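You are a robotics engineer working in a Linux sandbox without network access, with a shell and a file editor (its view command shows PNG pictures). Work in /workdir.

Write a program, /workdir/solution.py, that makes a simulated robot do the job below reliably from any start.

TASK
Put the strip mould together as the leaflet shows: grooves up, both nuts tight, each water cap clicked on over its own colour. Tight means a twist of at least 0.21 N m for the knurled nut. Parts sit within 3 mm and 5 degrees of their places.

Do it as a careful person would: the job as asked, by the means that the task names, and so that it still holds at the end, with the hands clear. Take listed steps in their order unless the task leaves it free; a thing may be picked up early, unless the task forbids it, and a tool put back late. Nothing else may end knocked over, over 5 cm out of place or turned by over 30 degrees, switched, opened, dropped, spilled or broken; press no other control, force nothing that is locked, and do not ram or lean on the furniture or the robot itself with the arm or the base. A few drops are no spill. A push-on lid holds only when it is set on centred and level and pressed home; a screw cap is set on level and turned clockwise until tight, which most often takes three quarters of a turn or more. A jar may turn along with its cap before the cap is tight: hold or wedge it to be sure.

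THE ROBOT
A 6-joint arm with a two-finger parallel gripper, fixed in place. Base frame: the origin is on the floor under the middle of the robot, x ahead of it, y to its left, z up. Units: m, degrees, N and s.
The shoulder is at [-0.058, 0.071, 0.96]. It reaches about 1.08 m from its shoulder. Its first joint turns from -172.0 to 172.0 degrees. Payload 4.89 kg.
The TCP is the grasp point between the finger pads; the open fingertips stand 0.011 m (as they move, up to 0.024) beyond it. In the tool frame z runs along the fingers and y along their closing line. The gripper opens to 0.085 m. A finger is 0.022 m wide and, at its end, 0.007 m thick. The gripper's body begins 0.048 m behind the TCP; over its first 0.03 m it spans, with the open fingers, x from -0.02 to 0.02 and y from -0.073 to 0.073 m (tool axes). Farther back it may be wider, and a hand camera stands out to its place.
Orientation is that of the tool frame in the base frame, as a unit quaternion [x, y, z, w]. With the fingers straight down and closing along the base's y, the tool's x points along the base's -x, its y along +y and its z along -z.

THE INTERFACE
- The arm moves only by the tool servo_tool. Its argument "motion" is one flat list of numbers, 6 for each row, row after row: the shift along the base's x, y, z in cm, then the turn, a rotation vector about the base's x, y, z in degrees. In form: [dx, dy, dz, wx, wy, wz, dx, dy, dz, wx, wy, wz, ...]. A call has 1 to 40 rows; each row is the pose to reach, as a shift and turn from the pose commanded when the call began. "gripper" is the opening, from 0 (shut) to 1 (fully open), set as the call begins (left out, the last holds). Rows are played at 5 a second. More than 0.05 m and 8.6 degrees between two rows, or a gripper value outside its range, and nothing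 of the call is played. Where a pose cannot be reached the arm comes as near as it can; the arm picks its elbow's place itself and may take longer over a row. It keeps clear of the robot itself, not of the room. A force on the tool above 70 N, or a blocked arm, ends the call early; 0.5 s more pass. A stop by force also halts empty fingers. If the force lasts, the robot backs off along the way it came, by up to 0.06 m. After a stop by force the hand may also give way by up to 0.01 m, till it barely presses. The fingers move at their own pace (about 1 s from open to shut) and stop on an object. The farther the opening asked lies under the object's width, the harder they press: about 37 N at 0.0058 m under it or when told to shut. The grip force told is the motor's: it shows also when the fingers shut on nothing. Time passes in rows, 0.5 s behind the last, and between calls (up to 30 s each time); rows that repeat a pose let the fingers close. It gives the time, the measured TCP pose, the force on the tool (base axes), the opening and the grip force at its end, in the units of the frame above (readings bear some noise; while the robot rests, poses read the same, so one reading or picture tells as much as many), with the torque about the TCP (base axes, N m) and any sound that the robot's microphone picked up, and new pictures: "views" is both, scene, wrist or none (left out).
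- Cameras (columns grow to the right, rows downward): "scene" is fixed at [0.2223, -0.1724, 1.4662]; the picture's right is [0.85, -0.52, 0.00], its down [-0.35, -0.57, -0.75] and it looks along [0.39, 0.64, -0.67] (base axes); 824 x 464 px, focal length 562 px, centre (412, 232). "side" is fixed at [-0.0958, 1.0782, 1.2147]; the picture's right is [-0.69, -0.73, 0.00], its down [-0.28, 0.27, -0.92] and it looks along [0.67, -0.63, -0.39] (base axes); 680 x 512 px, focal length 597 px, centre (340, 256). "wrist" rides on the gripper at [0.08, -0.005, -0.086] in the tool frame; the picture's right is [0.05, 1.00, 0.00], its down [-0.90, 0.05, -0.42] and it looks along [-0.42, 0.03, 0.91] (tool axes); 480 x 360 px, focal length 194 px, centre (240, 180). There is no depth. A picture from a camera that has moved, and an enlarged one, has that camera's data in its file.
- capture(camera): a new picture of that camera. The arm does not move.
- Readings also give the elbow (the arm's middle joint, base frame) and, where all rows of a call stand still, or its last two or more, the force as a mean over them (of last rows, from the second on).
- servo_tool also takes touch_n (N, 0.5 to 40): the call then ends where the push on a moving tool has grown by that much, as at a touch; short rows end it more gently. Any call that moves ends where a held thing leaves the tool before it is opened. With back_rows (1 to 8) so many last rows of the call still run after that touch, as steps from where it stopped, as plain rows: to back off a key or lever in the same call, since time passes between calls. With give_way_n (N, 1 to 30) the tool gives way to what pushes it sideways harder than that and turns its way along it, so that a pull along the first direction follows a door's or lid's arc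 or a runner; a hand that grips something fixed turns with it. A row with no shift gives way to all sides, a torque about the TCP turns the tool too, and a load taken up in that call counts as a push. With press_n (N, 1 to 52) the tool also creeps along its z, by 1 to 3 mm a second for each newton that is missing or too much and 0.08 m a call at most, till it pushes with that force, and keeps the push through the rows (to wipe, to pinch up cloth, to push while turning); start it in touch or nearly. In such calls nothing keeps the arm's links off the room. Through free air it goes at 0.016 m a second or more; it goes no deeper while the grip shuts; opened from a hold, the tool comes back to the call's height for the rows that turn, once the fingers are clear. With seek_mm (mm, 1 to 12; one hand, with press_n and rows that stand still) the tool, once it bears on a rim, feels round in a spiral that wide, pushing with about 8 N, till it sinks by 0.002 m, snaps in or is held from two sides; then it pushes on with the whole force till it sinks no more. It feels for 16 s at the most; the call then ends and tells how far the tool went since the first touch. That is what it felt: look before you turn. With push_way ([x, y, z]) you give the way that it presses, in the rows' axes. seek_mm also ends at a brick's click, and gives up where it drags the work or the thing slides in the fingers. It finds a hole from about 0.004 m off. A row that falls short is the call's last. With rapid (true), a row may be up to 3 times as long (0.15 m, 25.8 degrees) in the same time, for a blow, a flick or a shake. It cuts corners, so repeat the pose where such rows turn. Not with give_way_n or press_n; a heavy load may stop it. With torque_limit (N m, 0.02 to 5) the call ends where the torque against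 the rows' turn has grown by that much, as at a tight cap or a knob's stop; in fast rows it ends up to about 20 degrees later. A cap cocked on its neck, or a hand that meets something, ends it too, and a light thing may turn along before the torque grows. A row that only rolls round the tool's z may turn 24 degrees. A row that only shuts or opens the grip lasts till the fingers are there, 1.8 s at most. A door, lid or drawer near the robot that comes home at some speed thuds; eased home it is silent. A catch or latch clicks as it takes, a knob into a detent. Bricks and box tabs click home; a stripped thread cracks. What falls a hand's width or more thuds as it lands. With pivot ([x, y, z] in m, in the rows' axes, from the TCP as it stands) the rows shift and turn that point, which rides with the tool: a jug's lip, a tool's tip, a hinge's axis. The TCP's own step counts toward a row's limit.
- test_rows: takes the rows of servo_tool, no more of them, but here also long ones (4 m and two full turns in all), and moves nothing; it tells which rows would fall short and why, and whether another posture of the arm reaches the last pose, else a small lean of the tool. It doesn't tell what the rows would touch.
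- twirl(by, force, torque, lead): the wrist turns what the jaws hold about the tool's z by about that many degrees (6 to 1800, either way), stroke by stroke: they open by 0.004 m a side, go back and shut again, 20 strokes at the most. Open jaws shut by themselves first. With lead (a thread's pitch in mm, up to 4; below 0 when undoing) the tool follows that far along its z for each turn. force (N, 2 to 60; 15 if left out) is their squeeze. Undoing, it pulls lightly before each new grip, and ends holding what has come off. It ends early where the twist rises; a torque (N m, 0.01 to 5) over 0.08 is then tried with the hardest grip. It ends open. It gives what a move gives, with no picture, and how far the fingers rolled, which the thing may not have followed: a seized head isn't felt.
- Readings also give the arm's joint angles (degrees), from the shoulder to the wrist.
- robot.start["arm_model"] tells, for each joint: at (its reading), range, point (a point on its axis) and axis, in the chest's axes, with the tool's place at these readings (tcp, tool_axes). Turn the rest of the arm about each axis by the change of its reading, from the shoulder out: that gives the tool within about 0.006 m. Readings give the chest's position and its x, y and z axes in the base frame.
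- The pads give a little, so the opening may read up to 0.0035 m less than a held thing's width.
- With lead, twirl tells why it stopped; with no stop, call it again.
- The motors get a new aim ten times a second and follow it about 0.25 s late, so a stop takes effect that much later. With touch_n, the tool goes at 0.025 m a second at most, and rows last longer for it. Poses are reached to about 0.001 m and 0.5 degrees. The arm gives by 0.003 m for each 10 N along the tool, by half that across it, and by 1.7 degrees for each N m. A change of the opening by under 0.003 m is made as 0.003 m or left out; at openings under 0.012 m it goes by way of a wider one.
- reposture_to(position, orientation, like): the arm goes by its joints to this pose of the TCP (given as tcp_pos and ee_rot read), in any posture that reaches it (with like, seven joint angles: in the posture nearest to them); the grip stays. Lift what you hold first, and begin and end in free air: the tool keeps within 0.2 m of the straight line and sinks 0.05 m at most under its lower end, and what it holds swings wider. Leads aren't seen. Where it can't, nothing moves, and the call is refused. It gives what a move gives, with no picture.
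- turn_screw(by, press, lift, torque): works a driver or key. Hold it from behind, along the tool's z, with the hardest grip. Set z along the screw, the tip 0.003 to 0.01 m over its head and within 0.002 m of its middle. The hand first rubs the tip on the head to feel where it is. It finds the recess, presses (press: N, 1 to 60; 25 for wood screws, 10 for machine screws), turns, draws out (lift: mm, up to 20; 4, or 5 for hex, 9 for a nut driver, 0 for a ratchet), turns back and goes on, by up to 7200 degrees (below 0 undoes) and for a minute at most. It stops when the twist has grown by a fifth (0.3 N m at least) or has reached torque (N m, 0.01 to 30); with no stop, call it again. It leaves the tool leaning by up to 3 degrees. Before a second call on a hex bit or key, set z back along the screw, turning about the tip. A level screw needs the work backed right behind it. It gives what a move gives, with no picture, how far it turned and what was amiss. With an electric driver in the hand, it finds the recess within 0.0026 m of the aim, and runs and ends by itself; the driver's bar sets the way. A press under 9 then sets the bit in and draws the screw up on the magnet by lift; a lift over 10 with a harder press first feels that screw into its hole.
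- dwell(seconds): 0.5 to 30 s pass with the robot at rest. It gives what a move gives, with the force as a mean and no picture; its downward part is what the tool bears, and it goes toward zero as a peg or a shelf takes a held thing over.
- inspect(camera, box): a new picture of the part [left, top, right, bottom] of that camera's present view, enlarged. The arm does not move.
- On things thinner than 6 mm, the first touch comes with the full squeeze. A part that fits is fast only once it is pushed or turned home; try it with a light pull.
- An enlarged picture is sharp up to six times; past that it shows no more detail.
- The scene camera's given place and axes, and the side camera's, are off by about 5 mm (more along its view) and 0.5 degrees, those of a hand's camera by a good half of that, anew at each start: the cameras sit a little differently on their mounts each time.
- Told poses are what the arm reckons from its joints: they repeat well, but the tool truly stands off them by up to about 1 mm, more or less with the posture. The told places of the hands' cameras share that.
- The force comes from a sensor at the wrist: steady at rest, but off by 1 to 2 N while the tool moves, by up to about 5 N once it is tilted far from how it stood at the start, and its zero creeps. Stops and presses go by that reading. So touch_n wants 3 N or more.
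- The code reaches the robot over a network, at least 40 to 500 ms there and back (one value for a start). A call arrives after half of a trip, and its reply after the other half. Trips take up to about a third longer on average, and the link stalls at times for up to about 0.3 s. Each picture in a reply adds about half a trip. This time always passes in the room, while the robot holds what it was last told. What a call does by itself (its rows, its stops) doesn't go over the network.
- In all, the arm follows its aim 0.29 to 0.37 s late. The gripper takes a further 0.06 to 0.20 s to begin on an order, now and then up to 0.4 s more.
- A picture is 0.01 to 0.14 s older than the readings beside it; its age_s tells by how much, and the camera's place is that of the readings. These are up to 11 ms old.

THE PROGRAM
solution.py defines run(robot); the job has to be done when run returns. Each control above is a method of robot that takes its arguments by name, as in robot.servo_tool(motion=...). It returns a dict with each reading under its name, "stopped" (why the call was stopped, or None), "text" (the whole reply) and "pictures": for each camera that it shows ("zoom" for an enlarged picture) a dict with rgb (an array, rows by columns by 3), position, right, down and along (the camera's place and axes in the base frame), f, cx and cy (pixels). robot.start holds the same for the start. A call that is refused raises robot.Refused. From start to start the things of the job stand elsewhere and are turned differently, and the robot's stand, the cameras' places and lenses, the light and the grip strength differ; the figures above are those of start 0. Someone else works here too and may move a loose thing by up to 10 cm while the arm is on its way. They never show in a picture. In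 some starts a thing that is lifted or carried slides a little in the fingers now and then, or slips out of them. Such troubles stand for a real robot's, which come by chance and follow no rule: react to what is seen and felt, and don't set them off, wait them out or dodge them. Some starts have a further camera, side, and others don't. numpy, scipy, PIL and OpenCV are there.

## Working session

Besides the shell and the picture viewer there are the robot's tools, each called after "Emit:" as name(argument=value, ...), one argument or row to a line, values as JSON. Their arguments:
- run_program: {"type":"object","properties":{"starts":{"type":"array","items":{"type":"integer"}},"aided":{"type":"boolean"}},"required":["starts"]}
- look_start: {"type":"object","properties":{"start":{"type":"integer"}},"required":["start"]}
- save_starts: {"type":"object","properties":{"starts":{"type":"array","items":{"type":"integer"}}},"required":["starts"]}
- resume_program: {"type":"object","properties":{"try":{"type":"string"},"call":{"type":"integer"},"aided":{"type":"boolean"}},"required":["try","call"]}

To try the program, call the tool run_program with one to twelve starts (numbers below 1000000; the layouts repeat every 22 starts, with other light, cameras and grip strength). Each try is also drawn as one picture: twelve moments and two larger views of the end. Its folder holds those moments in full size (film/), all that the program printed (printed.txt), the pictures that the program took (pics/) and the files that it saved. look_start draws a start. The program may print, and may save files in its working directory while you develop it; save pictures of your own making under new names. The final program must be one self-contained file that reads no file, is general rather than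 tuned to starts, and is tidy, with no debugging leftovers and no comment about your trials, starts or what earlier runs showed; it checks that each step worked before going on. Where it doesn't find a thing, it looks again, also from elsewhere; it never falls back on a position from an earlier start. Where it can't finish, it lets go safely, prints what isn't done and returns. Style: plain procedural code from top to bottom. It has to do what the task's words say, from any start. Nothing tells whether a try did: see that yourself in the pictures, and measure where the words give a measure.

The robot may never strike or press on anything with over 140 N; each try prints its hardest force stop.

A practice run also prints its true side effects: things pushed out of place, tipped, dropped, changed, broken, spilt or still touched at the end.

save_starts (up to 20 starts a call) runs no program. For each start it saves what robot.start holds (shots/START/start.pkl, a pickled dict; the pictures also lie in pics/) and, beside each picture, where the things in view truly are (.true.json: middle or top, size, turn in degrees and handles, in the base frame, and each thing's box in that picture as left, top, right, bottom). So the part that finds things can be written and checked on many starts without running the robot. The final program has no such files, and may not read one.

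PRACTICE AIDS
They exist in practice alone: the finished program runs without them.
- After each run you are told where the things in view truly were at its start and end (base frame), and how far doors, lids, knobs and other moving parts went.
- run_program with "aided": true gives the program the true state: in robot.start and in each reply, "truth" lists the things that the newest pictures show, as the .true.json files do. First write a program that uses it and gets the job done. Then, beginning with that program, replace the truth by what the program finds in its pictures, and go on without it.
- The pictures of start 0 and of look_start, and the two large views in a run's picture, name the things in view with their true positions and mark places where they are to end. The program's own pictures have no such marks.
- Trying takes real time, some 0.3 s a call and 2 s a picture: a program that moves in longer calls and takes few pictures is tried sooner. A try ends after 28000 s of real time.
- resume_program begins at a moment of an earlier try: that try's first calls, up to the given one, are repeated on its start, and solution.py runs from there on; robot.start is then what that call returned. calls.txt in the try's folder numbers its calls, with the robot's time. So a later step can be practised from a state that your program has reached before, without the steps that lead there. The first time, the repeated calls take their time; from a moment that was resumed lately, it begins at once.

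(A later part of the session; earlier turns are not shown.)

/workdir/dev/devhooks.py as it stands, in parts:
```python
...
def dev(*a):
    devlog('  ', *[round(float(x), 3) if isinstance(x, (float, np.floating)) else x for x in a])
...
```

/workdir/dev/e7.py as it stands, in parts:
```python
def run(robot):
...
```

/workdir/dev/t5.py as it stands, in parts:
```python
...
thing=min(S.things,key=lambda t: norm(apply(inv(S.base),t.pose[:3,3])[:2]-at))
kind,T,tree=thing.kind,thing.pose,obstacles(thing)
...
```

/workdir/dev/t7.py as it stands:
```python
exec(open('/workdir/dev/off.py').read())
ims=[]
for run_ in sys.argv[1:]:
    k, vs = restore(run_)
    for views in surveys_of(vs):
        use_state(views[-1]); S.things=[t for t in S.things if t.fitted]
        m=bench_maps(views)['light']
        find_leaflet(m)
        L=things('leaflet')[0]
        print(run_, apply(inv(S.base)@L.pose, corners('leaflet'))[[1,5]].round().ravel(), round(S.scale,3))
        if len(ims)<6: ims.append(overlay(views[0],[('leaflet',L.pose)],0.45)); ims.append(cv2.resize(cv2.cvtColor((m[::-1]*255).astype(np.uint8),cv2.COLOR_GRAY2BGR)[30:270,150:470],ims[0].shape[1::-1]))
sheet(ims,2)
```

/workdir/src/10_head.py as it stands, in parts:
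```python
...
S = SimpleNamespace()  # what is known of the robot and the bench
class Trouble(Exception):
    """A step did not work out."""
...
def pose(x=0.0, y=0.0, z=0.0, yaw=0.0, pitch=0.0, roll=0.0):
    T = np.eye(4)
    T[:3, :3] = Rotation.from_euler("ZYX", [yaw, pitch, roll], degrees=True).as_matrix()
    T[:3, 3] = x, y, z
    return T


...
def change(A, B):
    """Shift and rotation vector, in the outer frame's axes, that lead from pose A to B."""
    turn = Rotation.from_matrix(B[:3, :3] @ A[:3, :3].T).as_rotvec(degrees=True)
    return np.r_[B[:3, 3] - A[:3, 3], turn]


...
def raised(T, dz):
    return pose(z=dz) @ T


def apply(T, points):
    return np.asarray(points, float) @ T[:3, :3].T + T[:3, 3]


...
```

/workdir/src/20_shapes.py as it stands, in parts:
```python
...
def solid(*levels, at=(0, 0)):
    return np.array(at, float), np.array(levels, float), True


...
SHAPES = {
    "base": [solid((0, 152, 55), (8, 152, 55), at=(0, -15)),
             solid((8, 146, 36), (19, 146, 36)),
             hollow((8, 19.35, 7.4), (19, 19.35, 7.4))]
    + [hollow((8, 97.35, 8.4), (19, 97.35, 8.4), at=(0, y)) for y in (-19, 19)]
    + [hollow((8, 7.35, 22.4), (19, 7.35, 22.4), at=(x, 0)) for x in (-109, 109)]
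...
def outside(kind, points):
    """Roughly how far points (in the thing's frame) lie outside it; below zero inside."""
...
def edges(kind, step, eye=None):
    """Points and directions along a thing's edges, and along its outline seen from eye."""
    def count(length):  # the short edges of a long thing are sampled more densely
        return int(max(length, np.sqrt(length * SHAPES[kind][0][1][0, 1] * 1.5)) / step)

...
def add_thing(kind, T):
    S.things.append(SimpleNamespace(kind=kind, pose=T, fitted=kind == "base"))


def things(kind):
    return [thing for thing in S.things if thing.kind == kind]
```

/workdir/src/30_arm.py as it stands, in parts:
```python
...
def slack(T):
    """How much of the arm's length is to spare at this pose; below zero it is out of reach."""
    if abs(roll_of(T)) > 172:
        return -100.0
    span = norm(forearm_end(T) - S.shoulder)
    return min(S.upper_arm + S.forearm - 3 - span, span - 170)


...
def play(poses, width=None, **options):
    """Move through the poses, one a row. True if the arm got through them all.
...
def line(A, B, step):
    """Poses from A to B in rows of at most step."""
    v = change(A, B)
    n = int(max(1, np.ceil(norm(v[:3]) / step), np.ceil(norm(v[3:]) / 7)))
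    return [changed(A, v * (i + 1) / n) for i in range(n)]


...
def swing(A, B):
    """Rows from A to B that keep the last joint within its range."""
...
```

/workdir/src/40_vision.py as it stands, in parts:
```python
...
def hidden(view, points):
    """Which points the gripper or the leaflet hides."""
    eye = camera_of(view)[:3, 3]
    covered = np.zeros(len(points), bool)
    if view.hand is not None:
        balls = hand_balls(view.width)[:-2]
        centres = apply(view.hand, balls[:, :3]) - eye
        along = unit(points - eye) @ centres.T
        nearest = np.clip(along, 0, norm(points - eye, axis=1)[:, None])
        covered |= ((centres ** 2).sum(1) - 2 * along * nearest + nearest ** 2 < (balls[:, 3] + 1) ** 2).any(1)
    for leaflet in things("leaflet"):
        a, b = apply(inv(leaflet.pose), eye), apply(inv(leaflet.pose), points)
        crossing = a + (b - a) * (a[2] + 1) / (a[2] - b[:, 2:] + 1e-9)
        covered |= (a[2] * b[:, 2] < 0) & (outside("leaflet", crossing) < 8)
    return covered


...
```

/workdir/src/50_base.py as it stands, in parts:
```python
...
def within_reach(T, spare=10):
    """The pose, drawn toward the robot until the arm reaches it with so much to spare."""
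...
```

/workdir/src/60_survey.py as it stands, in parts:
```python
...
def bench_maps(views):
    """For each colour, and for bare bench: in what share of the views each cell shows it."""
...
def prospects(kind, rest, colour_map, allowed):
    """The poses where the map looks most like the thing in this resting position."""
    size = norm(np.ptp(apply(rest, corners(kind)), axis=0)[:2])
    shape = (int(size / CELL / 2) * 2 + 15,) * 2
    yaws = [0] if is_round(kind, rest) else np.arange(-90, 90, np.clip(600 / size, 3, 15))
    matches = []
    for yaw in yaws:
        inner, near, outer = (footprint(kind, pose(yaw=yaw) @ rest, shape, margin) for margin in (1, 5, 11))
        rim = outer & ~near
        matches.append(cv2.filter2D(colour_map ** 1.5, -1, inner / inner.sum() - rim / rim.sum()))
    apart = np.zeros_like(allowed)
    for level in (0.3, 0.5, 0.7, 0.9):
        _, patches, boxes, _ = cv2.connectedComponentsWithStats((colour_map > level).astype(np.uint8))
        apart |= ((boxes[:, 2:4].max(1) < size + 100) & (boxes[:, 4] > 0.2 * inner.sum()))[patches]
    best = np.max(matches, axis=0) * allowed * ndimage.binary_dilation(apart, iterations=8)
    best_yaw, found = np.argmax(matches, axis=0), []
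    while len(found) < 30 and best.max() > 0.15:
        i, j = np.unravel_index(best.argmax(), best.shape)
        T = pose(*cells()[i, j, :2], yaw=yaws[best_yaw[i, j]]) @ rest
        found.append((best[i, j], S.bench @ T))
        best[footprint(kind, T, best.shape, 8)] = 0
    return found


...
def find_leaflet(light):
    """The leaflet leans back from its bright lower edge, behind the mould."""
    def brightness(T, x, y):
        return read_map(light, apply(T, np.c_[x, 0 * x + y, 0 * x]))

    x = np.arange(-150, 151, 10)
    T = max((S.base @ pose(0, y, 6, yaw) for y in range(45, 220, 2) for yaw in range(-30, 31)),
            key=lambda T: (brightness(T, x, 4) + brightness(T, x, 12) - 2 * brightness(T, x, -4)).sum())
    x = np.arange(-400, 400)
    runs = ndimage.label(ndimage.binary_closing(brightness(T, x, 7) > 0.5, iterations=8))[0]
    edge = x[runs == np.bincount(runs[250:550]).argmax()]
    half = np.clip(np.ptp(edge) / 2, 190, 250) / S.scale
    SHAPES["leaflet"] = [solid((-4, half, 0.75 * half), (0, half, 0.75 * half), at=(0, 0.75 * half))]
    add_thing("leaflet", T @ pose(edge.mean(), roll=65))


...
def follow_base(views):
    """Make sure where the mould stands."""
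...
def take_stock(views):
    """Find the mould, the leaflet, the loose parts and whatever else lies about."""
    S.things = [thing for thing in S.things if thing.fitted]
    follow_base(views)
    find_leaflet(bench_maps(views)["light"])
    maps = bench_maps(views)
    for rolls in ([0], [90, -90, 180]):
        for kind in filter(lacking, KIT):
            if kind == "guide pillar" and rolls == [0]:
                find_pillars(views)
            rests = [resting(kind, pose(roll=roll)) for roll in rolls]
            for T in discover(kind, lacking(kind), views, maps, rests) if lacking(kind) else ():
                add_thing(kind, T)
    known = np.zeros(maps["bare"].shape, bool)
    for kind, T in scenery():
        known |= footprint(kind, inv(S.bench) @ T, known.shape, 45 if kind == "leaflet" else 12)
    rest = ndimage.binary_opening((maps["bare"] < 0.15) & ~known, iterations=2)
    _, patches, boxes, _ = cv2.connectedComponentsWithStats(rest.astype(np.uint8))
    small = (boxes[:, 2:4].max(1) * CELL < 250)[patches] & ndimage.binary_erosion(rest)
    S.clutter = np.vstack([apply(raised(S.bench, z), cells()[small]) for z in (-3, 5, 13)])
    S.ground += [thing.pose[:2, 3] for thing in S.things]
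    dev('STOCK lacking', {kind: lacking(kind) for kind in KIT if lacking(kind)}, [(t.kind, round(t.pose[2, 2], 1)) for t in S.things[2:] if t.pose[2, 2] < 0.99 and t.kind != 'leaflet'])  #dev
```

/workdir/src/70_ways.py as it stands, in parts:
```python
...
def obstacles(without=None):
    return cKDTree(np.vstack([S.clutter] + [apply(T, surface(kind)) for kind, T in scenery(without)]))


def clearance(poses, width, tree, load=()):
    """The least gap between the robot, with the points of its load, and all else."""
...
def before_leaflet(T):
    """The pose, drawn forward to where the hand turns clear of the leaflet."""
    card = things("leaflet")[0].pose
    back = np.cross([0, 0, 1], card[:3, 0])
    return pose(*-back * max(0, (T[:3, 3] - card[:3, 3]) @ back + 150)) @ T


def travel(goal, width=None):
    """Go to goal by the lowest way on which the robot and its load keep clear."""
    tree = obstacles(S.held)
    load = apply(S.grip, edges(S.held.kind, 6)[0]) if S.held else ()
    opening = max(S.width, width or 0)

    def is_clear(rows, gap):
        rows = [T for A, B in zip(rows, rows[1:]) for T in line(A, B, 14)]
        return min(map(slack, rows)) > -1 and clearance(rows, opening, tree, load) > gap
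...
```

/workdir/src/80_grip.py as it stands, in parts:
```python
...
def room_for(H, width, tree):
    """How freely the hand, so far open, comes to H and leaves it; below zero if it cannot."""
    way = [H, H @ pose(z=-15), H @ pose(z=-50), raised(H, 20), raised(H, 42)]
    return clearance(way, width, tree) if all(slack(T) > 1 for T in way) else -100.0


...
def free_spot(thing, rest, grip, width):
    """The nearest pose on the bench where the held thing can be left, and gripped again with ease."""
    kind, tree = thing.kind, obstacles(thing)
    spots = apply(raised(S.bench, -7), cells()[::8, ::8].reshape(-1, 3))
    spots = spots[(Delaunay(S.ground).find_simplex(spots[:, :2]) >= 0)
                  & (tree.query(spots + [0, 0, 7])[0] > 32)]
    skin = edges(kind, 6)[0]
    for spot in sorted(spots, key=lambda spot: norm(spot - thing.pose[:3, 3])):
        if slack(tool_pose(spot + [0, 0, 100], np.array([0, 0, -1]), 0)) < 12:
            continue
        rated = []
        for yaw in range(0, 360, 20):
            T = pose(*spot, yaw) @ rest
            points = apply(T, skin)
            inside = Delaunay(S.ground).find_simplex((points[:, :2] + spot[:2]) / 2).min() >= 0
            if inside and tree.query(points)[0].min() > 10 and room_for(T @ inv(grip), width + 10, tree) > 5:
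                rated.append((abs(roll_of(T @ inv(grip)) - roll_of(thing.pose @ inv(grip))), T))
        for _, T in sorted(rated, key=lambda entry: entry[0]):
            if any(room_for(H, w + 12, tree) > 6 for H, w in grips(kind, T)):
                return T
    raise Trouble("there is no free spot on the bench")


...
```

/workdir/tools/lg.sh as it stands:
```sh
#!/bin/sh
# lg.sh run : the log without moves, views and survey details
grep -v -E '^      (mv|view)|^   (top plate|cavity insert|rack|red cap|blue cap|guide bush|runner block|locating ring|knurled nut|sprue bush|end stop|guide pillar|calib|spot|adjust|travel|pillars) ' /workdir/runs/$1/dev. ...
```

```bash
cd /workdir && for r in runs/008* runs/009* runs/010* runs/012*; do echo $r $(grep "w 0.0 g" $r/dev.log | sed 's/.* g \([0-9]*\).*/\1/' | sort -n | awk '{a[NR]=$1} END {print a[int(NR/2)+1]}'); done; tools/lg.sh 012_start5 | tail -40; tools/lg.sh 012_start7 | tail -30
```

```text
runs/008_start0
runs/008_start1
runs/008_start2
runs/009_start12 28
runs/009_start15 28
runs/009_start17 23
runs/009_start3 26
runs/009_start6 23
runs/009_start8 20
runs/010_start10 30
runs/012_start0 30
runs/012_start1 29
runs/012_start2 17
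runs/012_start3 26
runs/012_start4 26
runs/012_start5 19
runs/012_start6 22
runs/012_start7 19
 load guide pillar 0.655 [ 0.17 0.05 -0.01 0.06 0.1 -0. ] 0.723 [ 0.84 0.06 -0.95 0.05 -0.04 -0. ]
 base 0.467 [ 0.37 -0.2 0. 0. 0. 0.05]
 LOWERED guide pillar (0, 0) [ 0.02 0.46 -0.3 -0.08 -0.1 -0.05]
 seated guide pillar 0.71 [-0.13 0.12 0. 0. 0. 0. ]
===== top plate [0. 0.]
 plan 0 11.257
 there top plate 0.442 [ 0.1 -0.5 0. 0. 0. 0.17]
 there top plate 0.373 [-0.23 -0.14 0. 0. -0. -0.12]
 grip 0.12 [-0.34 0.15 -0.08 -0.16 0.01 0.22]
 load top plate 0.274 [-0.12 -0.5 -0. 0.31 -0.02 -0. ] 0.521 [ 0.29 0.58 2.97 -1.74 0.39 -0.16]
 base 0.416 [-0.14 0.47 0. 0. 0. 0.02]
 LOWERED top plate (0, 0) [-0.07 -0. 0.12 -0.28 -0.28 -0.08]
 seated top plate 0.547 [-0.44 0.01 -0.27 -0. -0. 0.17]
===== guide bush [-130. 0.]
 plan 6 11.813
 there guide bush 0.444 [ 0.15 -0.03 0. 0. 0. 0. ]
 there guide bush 0.509 [0.2 0.71 0. 0. 0. 0. ]
 grip -0.65 [-0.58 -0.66 -0.03 0.08 0.06 -0.08]
 load guide bush 0.576 [-0.02 0.43 0.01 0.01 0.02 -0. ] 0.715 [ 0.07 0.43 0.3 0.07 2.01 -0. ]
 base 0.501 [-0.43 -0.26 -0.01 0. 0. -0.07]
 LOWERED guide bush (0, 0) [-0.24 0.08 -0.27 0.16 -0.18 0.05]
 seated guide bush 0.694 [ 0.21 0.08 -0.17 0. 0. 0. ]
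===== guide bush [130. 0.]
 bring guide bush 16 [0. 0. 0.] 1.0 4 -62.951 [234. 256.] [247. 241.]
 there guide bush 0.605 [-0.64 2.23 0. 0. 0. 0. ]
 there guide bush 0.531 [-0.25 0.23 0. 0. 0. 0. ]
 grip 0.045 [-0.31 -0.13 -0.16 -0.05 -0.02 0.21]
 load guide bush 0.552 [ 0.28 0.02 0.01 -0.87 0.07 0.88] 0.73 [ 0.28 -0.07 0.24 -0.23 1.53 0.07]
 plan 0 9.008
TROUBLE there is no clear way
===== guide bush [130. 0.]
 follow base 0.649 [-0.22 -0.16 0. 0. 0. 0.06]
 STOCK lacking {} []
 plan 0 10.91
TROUBLE there is no clear way
===== guide bush [130. 0.]
 follow base 0.643 [ 0.2 -0.02 0. 0. 0. 0.02]
 STOCK lacking {} []
 plan 0 10.476
TROUBLE there is no clear way
 plan 0 10.994
 there top plate 0.489 [-0.35 -0.61 0. 0. 0. 0.13]
 there top plate 0.467 [-0.66 0.35 0. 0. 0. -0.04]
 grip 0.036 [-0.85 -0.37 0.06 -0. -0. -0.05]
 load top plate 0.477 [ 0.08 -0.47 0.01 0.27 -0.09 0.35] 0.479 [ 0.04 -0.48 0.07 0.81 -0.13 0.35]
 base 0.398 [-0.54 0.41 -0. 0. 0. -0.1 ]
 LOWERED top plate (0, 0) [-0.55 0.24 -0.03 0.03 0. 0.13]
 seated top plate 0.695 [-0.5 -0.68 -0.52 -0. 0. 0.36]
===== guide bush [-133. 0.]
 plan 0 11.417
 there guide bush 0.648 [-0.27 0.55 0. 0. 0. 0. ]
 there guide bush 0.511 [0.71 0.51 0. 0. 0. 0. ]
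 grip 0.338 [-0.93 -0.53 -0.11 -0.1 0.13 -0.13]
 load guide bush 0.563 [ 0.26 0.13 -0.01 -1.79 0.01 0. ] 0.643 [ 0.55 0.2 0.02 -2.12 1.99 0. ]
 base 0.618 [-0.2 -0.48 -0. 0. 0. 0.09]
 LOWERED guide bush (0, 0) [ 0.18 -0.03 -0.3 0.06 0.23 -0.22]
 seated guide bush 0.755 [ 0.12 -0.37 -0.06 0. 0. 0. ]
===== guide bush [133. 0.]
 plan 0 5.077
TROUBLE there is no clear way
===== guide bush [133. 0.]
 follow base 0.648 [-0.45 -0.44 0. 0. 0. -0.02]
 STOCK lacking {'guide bush': 1, 'knurled nut': 1} []
TROUBLE no guide bush is at hand
===== guide bush [133. 0.]
 follow base 0.646 [ 0.1 -0.12 0. 0. 0. 0.04]
 STOCK lacking {} []
 plan 0 11.507
 there guide bush 0.659 [-0.32 1. 0. 0. 0. 0. ]
TROUBLE the fingers met somethinggrep: runs/008_start0/dev.log: No such file or directory
grep: runs/008_start1/dev.log: No such file or directory
grep: runs/008_start2/dev.log: No such file or directory
```

```bash
cd /workdir && time python3 dev/t7.py runs/012_start7 runs/012_start5 runs/012_start0 runs/012_start1 runs/012_start2 runs/012_start3 runs/012_start4 runs/012_start6 2>&1 | tail -30
```

```text
runs/012_start7 [-215.   54.    6.  232.   85.    6.] 1.021
runs/012_start7 [-96.  62.   6. 283.  89.   6.] 1.021
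runs/012_start7 [-71.  65.   6. 307.  98.   6.] 1.021
runs/012_start5 [-202.   57.    6.  216.  177.    6.] 1.003
runs/012_start5 [-202.   55.    6.  217.  175.    6.] 1.003
runs/012_start5 [-201.   55.    6.  216.  175.    6.] 1.003
runs/012_start5 [-202.   57.    6.  216.  177.    6.] 1.003
runs/012_start0 [-225.  103.    6.  199.   73.    6.] 0.996
runs/012_start1 [-212.   83.    6.  228.  129.    6.] 0.926
runs/012_start2 [-185.   58.    6.  209.   99.    6.] 1.019
runs/012_start2 [-185.   56.    6.  210.   97.    6.] 1.019
runs/012_start3 [-235.   71.    6.  194.   71.    6.] 0.996
runs/012_start4 [-204.   58.    6.  194.   79.    6.] 1.02
runs/012_start6 [-200.  116.    6.  202.  102.    6.] 0.956
real	0m25.407s
user	0m24.630s
sys	0m0.741s
```

View /tmp/a.png

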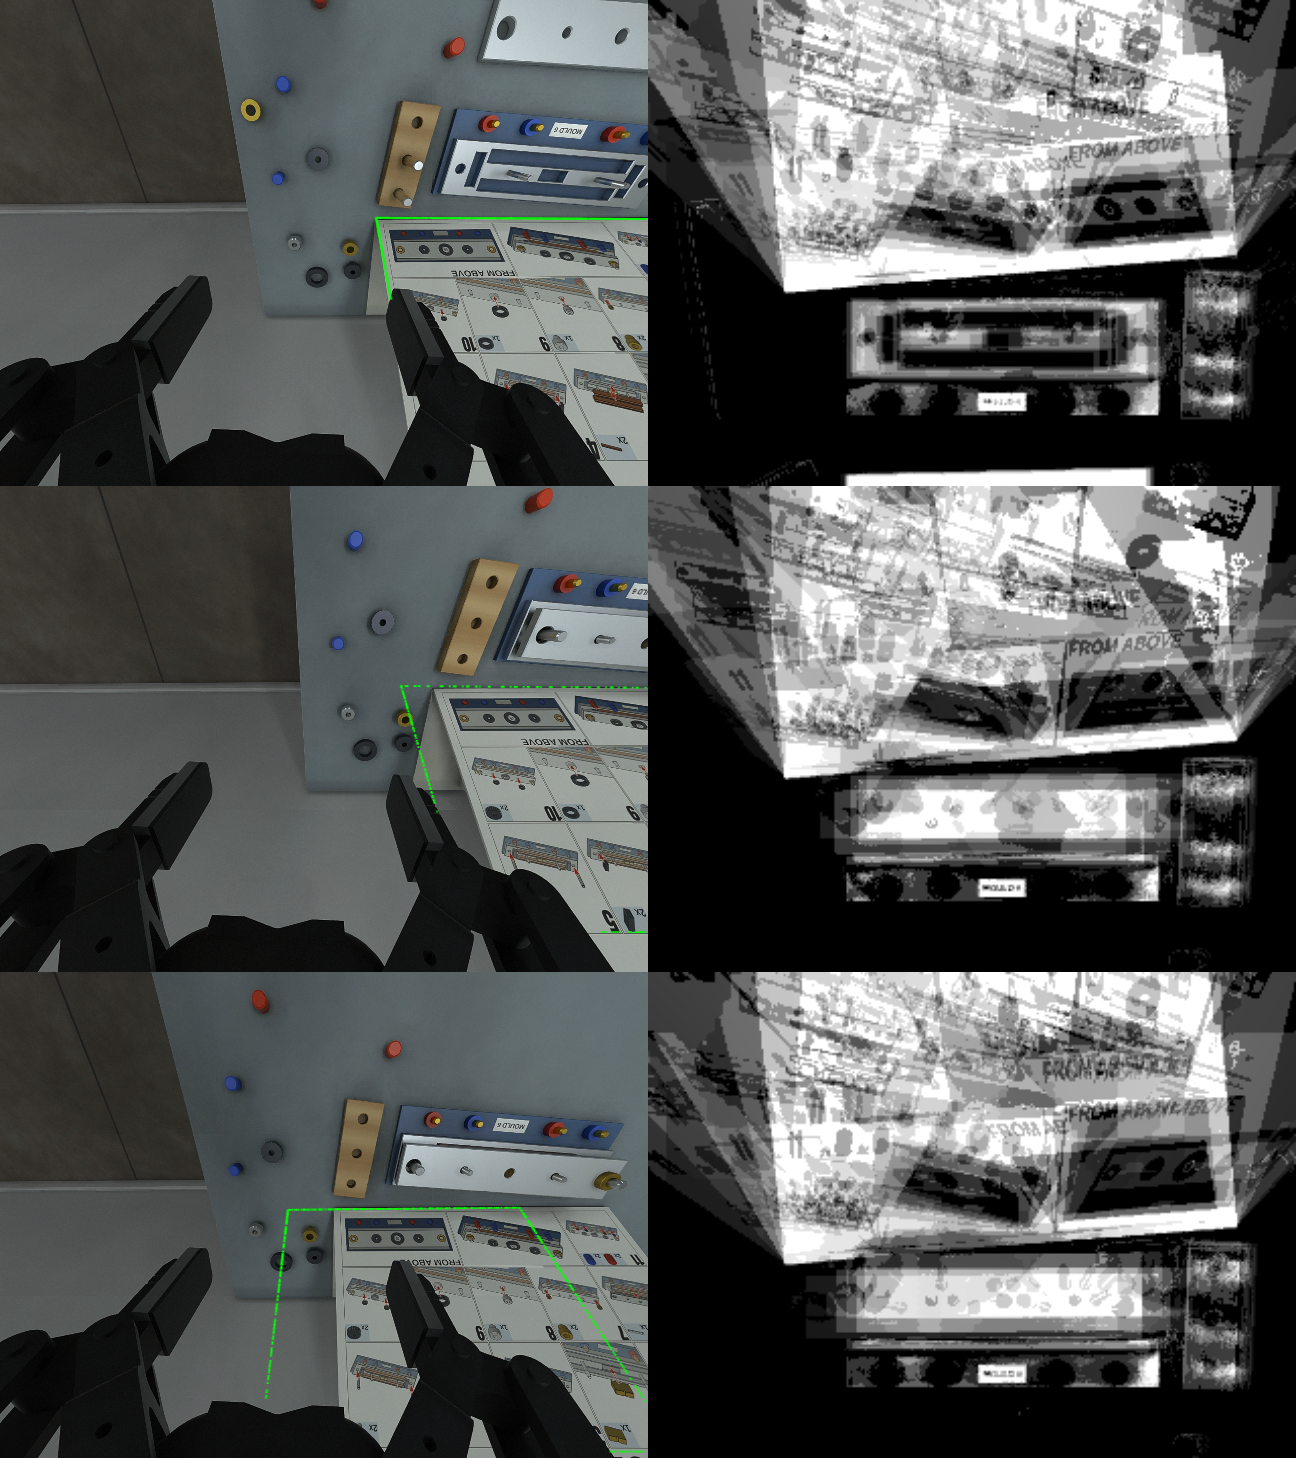

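```bash
cd /workdir && python3 - <<'EOF'
import re
def sub(path, old, new):
    s = open(path).read(); assert s.count(old) == 1, (path, old, s.count(old)); open(path, 'w').write(s.replace(old, new))

# leaflet
sub('src/60_survey.py', '''    runs = ndimage.label(ndimage.binary_closing(brightness(T, x, 7) > 0.5, iterations=8))[0]
    edge = x[runs == np.bincount(runs[250:550]).argmax()]
    half = np.clip(np.ptp(edge) / 2, 190, 250) / S.scale
    SHAPES["leaflet"] = [solid((-4, half, 0.75 * half), (0, half, 0.75 * half), at=(0, 0.75 * half))]
    add_thing("leaflet", T @ pose(edge.mean(), roll=65))
''', '''    run = np.cumsum(np.max([brightness(T, x, y) for y in (3, 6)], axis=0) - brightness(T, x, -5) - 0.3)
    gain = np.where(abs(x - x[:, None] - 430) < 70, run - run[:, None], -np.inf)
    left, right = x[list(np.unravel_index(gain.argmax(), gain.shape))]
    half = (right - left) / 2 / S.scale  # the model widens upward, where it is less certain
    SHAPES["leaflet"] = [solid((0, half + 1, 2), (1.5 * half, half + 8, 7), at=(0, 2))]
    add_thing("leaflet", T @ pose((left + right) / 2, roll=-25))
''')
sub('src/60_survey.py', '''    S.things = [thing for thing in S.things if thing.fitted]
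    follow_base(views)
    find_leaflet(bench_maps(views)["light"])
''', '''    S.things = [thing for thing in S.things if thing.fitted or thing.kind == "leaflet"]
    follow_base(views)
    if not things("leaflet"):
        find_leaflet(bench_maps(views)["light"])
''')
sub('src/60_survey.py', 'len(found) < 30', 'len(found) < 60')
sub('src/40_vision.py', '''        crossing = a + (b - a) * (a[2] + 1) / (a[2] - b[:, 2:] + 1e-9)
        covered |= (a[2] * b[:, 2] < 0) & (outside("leaflet", crossing) < 8)
''', '''        crossing = a + (b - a) * a[1] / (a[1] - b[:, 1:2] + 1e-9)
        covered |= (a[1] * b[:, 1] < 0) & (outside("leaflet", crossing) < 5)
''')

# travel
s = open('src/70_ways.py').read()
i = s.index('def travel(')
s = s[:i] + '''def ways_out(T, height):
    """Ways from T into free air: straight up, also forward, or round the leaflet's end as well."""
    card = things("leaflet")[0].pose
    up = within_reach(raised(T, height - T[2, 3]), 0)
    aside = within_reach(pose(*card[:3, 0] * 70 * np.sign(apply(inv(card), T[:3, 3])[0])) @ up, 0)
    return [up], [up, before_leaflet(up)], [up, aside, before_leaflet(aside)]


def travel(goal, width=None):
    """Go to goal by the lowest way on which the robot and its load keep clear."""
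    tree = obstacles(S.held)
    load = apply(S.grip, edges(S.held.kind, 6)[0]) if S.held else ()
    widest = max(S.width, width or 0)
    ends = [(T, min(6, clearance([T], widest, tree, load)) - 2) for T in (S.aim, goal)]

    def is_clear(T):  # it may be as tight as at the way's ends only close to them
        gap = min(10, *(gap + norm(change(end, T) * [1, 1, 0, 3, 3, 3]) / 8 for end, gap in ends))
        return slack(T) > -1 and clearance([T], widest, tree, load) > gap

    lowest = S.table + 110
    if S.held:
        lowest = S.table + 27 + max(T[2, 3] - apply(T, load)[:, 2].min() for T in (S.aim, goal))
    for height in max(S.aim[2, 3], goal[2, 3], lowest) + np.array([0, 10, 20, 30, 45, 60, 80, 120]):
        for out, back in sorted(product(ways_out(S.aim, height), ways_out(goal, height)),
                                key=lambda pair: len(pair[0] + pair[1])):
            stops = out + back[::-1]
            rows = line(S.aim, stops[0], 20)
            rows += [T for A, B in zip(stops, stops[1:]) for T in [A] + swing(A, B)]
            rows += [stops[-1]] + line(stops[-1], goal, 20) + [goal]
            if all(is_clear(T) for A, B in zip([S.aim] + rows, rows) for T in line(A, B, 14)):
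                dev('travel height', height - S.table, 'stops', len(out), len(back))  #dev
                if not play(rows, width):
                    raise Trouble("the arm was stopped on its way")
                return
    raise Trouble("there is no clear way")


'''
open('src/70_ways.py', 'w').write(s)
sub('src/80_grip.py', '''    return clearance(way, width, tree) if all(slack(T) > 1 for T in way) else -100.0''',
 '''    return clearance(way + [raised(H, 90)], width, tree) if all(slack(T) > 1 for T in way) else -100.0''')
sub('src/80_grip.py', '''                  & (tree.query(spots + [0, 0, 7])[0] > 32)]''',
 '''                  & (outside("leaflet", apply(inv(things("leaflet")[0].pose), spots) * [1, 1, 0]) > 0)
                  & (tree.query(spots + [0, 0, 7])[0] > 32)]''')
EOF
grep -n "leaflet" dev/plot.py dev/t5.py dev/t7.py; cat dev/plot.py dev/t5.py; tail -c 300 src/70_ways.py | od -c | tail -3; tail -c 20 src/60_survey.py | od -c | tail -3
```

```text
dev/t5.py:8:print('leaflet', apply(inv(S.base)@things('leaflet')[0].pose, corners('leaflet'))[1::2].round())
dev/t7.py:8:        find_leaflet(m)
dev/t7.py:9:        L=things('leaflet')[0]
dev/t7.py:10:        print(run_, apply(inv(S.base)@L.pose, corners('leaflet'))[[1,5]].round().ravel(), round(S.scale,3))
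dev/t7.py:11:        if len(ims)<6: ims.append(overlay(views[0],[('leaflet',L.pose)],0.45)); ims.append(cv2.resize(cv2.cvtColor((m[::-1]*255).astype(np.uint8),cv2.COLOR_GRAY2BGR)[30:270,150:470],ims[0].shape[1::-1]))
exec(open('/workdir/dev/off.py').read())
def topmap(k=None, extra=(), s=0.6):
    if k is not None:
        d, sh = pickle.load(open('/workdir/cache/stock%d.pkl' % k, 'rb'))
        S.__dict__.clear(); S.__dict__.update(d); SHAPES.update(sh)
    W, H = int(1300*s), int(800*s)
    im = np.full((H, W, 3), 255, np.uint8)
    B = inv(S.base)
    px = lambda p: (apply(B, p)[..., :2] * [s, -s] + [W/2, H/2]).round().astype(np.int32)
    for p in px(S.clutter): cv2.circle(im, tuple(p), 1, (200,200,200), -1)
    for kind, T in scenery():
        cv2.polylines(im, [cv2.convexHull(px(apply(T, edges(kind,3)[0])))], True, (0,0,0), 1)
        cv2.putText(im, kind.split()[-1][:5], tuple(px(T[:3,3]) + [8,0]), 0, 0.35, (0,0,200))
    a = np.radians(np.arange(0,360,1))
    lim=[]
    for t in a:
        r = max(r for r in range(600,1000,4) if slack(tool_pose(np.r_[S.shoulder[:2] + r*np.array([np.cos(t),np.sin(t)]), S.table+40], np.array([0,0,-1.]),0))>0) if not lim else lim[0][1]
        lim.append((np.r_[S.shoulder[:2] + r*np.array([np.cos(t),np.sin(t)]),S.table], r))
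    cv2.polylines(im, [px(np.array([l[0] for l in lim]))], True, (255,0,0), 1)
    cv2.putText(im, str(k), (5,20), 0, 0.6, (0,0,0))
    return im
if __name__ == '__main__' and sys.argv[0].endswith('plot.py'):
    sheet([topmap(int(k)) for k in sys.argv[1:]], 2)
exec(open('/workdir/dev/off.py').read())
k=int(sys.argv[1]); at=np.array([float(a) for a in sys.argv[2:4]])
d, sh = pickle.load(open('/workdir/cache/stock%d.pkl' % k, 'rb'))
S.__dict__.update(d); SHAPES.update(sh)
thing=min(S.things,key=lambda t: norm(apply(inv(S.base),t.pose[:3,3])[:2]-at))
kind,T,tree=thing.kind,thing.pose,obstacles(thing)
print(kind, apply(inv(S.base),T[:3,3]), heading((inv(S.base)@T)[:,0]), 'shoulder',apply(inv(S.base),S.shoulder), 'r', norm((T[:3,3]-S.shoulder)[:2]))
print('leaflet', apply(inv(S.base)@things('leaflet')[0].pose, corners('leaflet'))[1::2].round())
res=[]
for lean,H,width,askew in awkward_grips(kind,T):
    start=H if askew is None else H@askew
    if slack(start)<0: continue
    w=opening(kind,inv(start)@T)
    way=[start, start @ pose(z=-15), start @ pose(z=-50), raised(start, 20), raised(start, 42)]
    b=np.vstack([robot_balls(x,w) for x in way]); dd,ii=tree.query(b[:,:3]); g=np.minimum(dd,b[:,2]-S.table+6)-b[:,3]; j=g.argmin()
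    res.append((g[j],lean,round(heading((inv(S.base)@start)[:,2])),round(width),round(roll_of(start)),round(min(map(slack,way))),round(bite(kind,inv(H)@T,width)),divmod(int(j),len(b)//5),apply(inv(S.base),b[j,:3]).round(),b[j,3],apply(inv(S.base),tree.data[ii[j]]).round()))
for r in sorted(res,key=lambda r:-r[0])[:int(sys.argv[4])]: print('%.1f'%r[0],*r[1:])
0000420   (   "   t   h   e   r   e       i   s       n   o       c   l
0000440   e   a   r       w   a   y   "   )  \n  \n  \n
0000454
0000000   '   l   e   a   f   l   e   t   '   ]   )           #   d   e
0000020   v  \n  \n  \n
0000024
```

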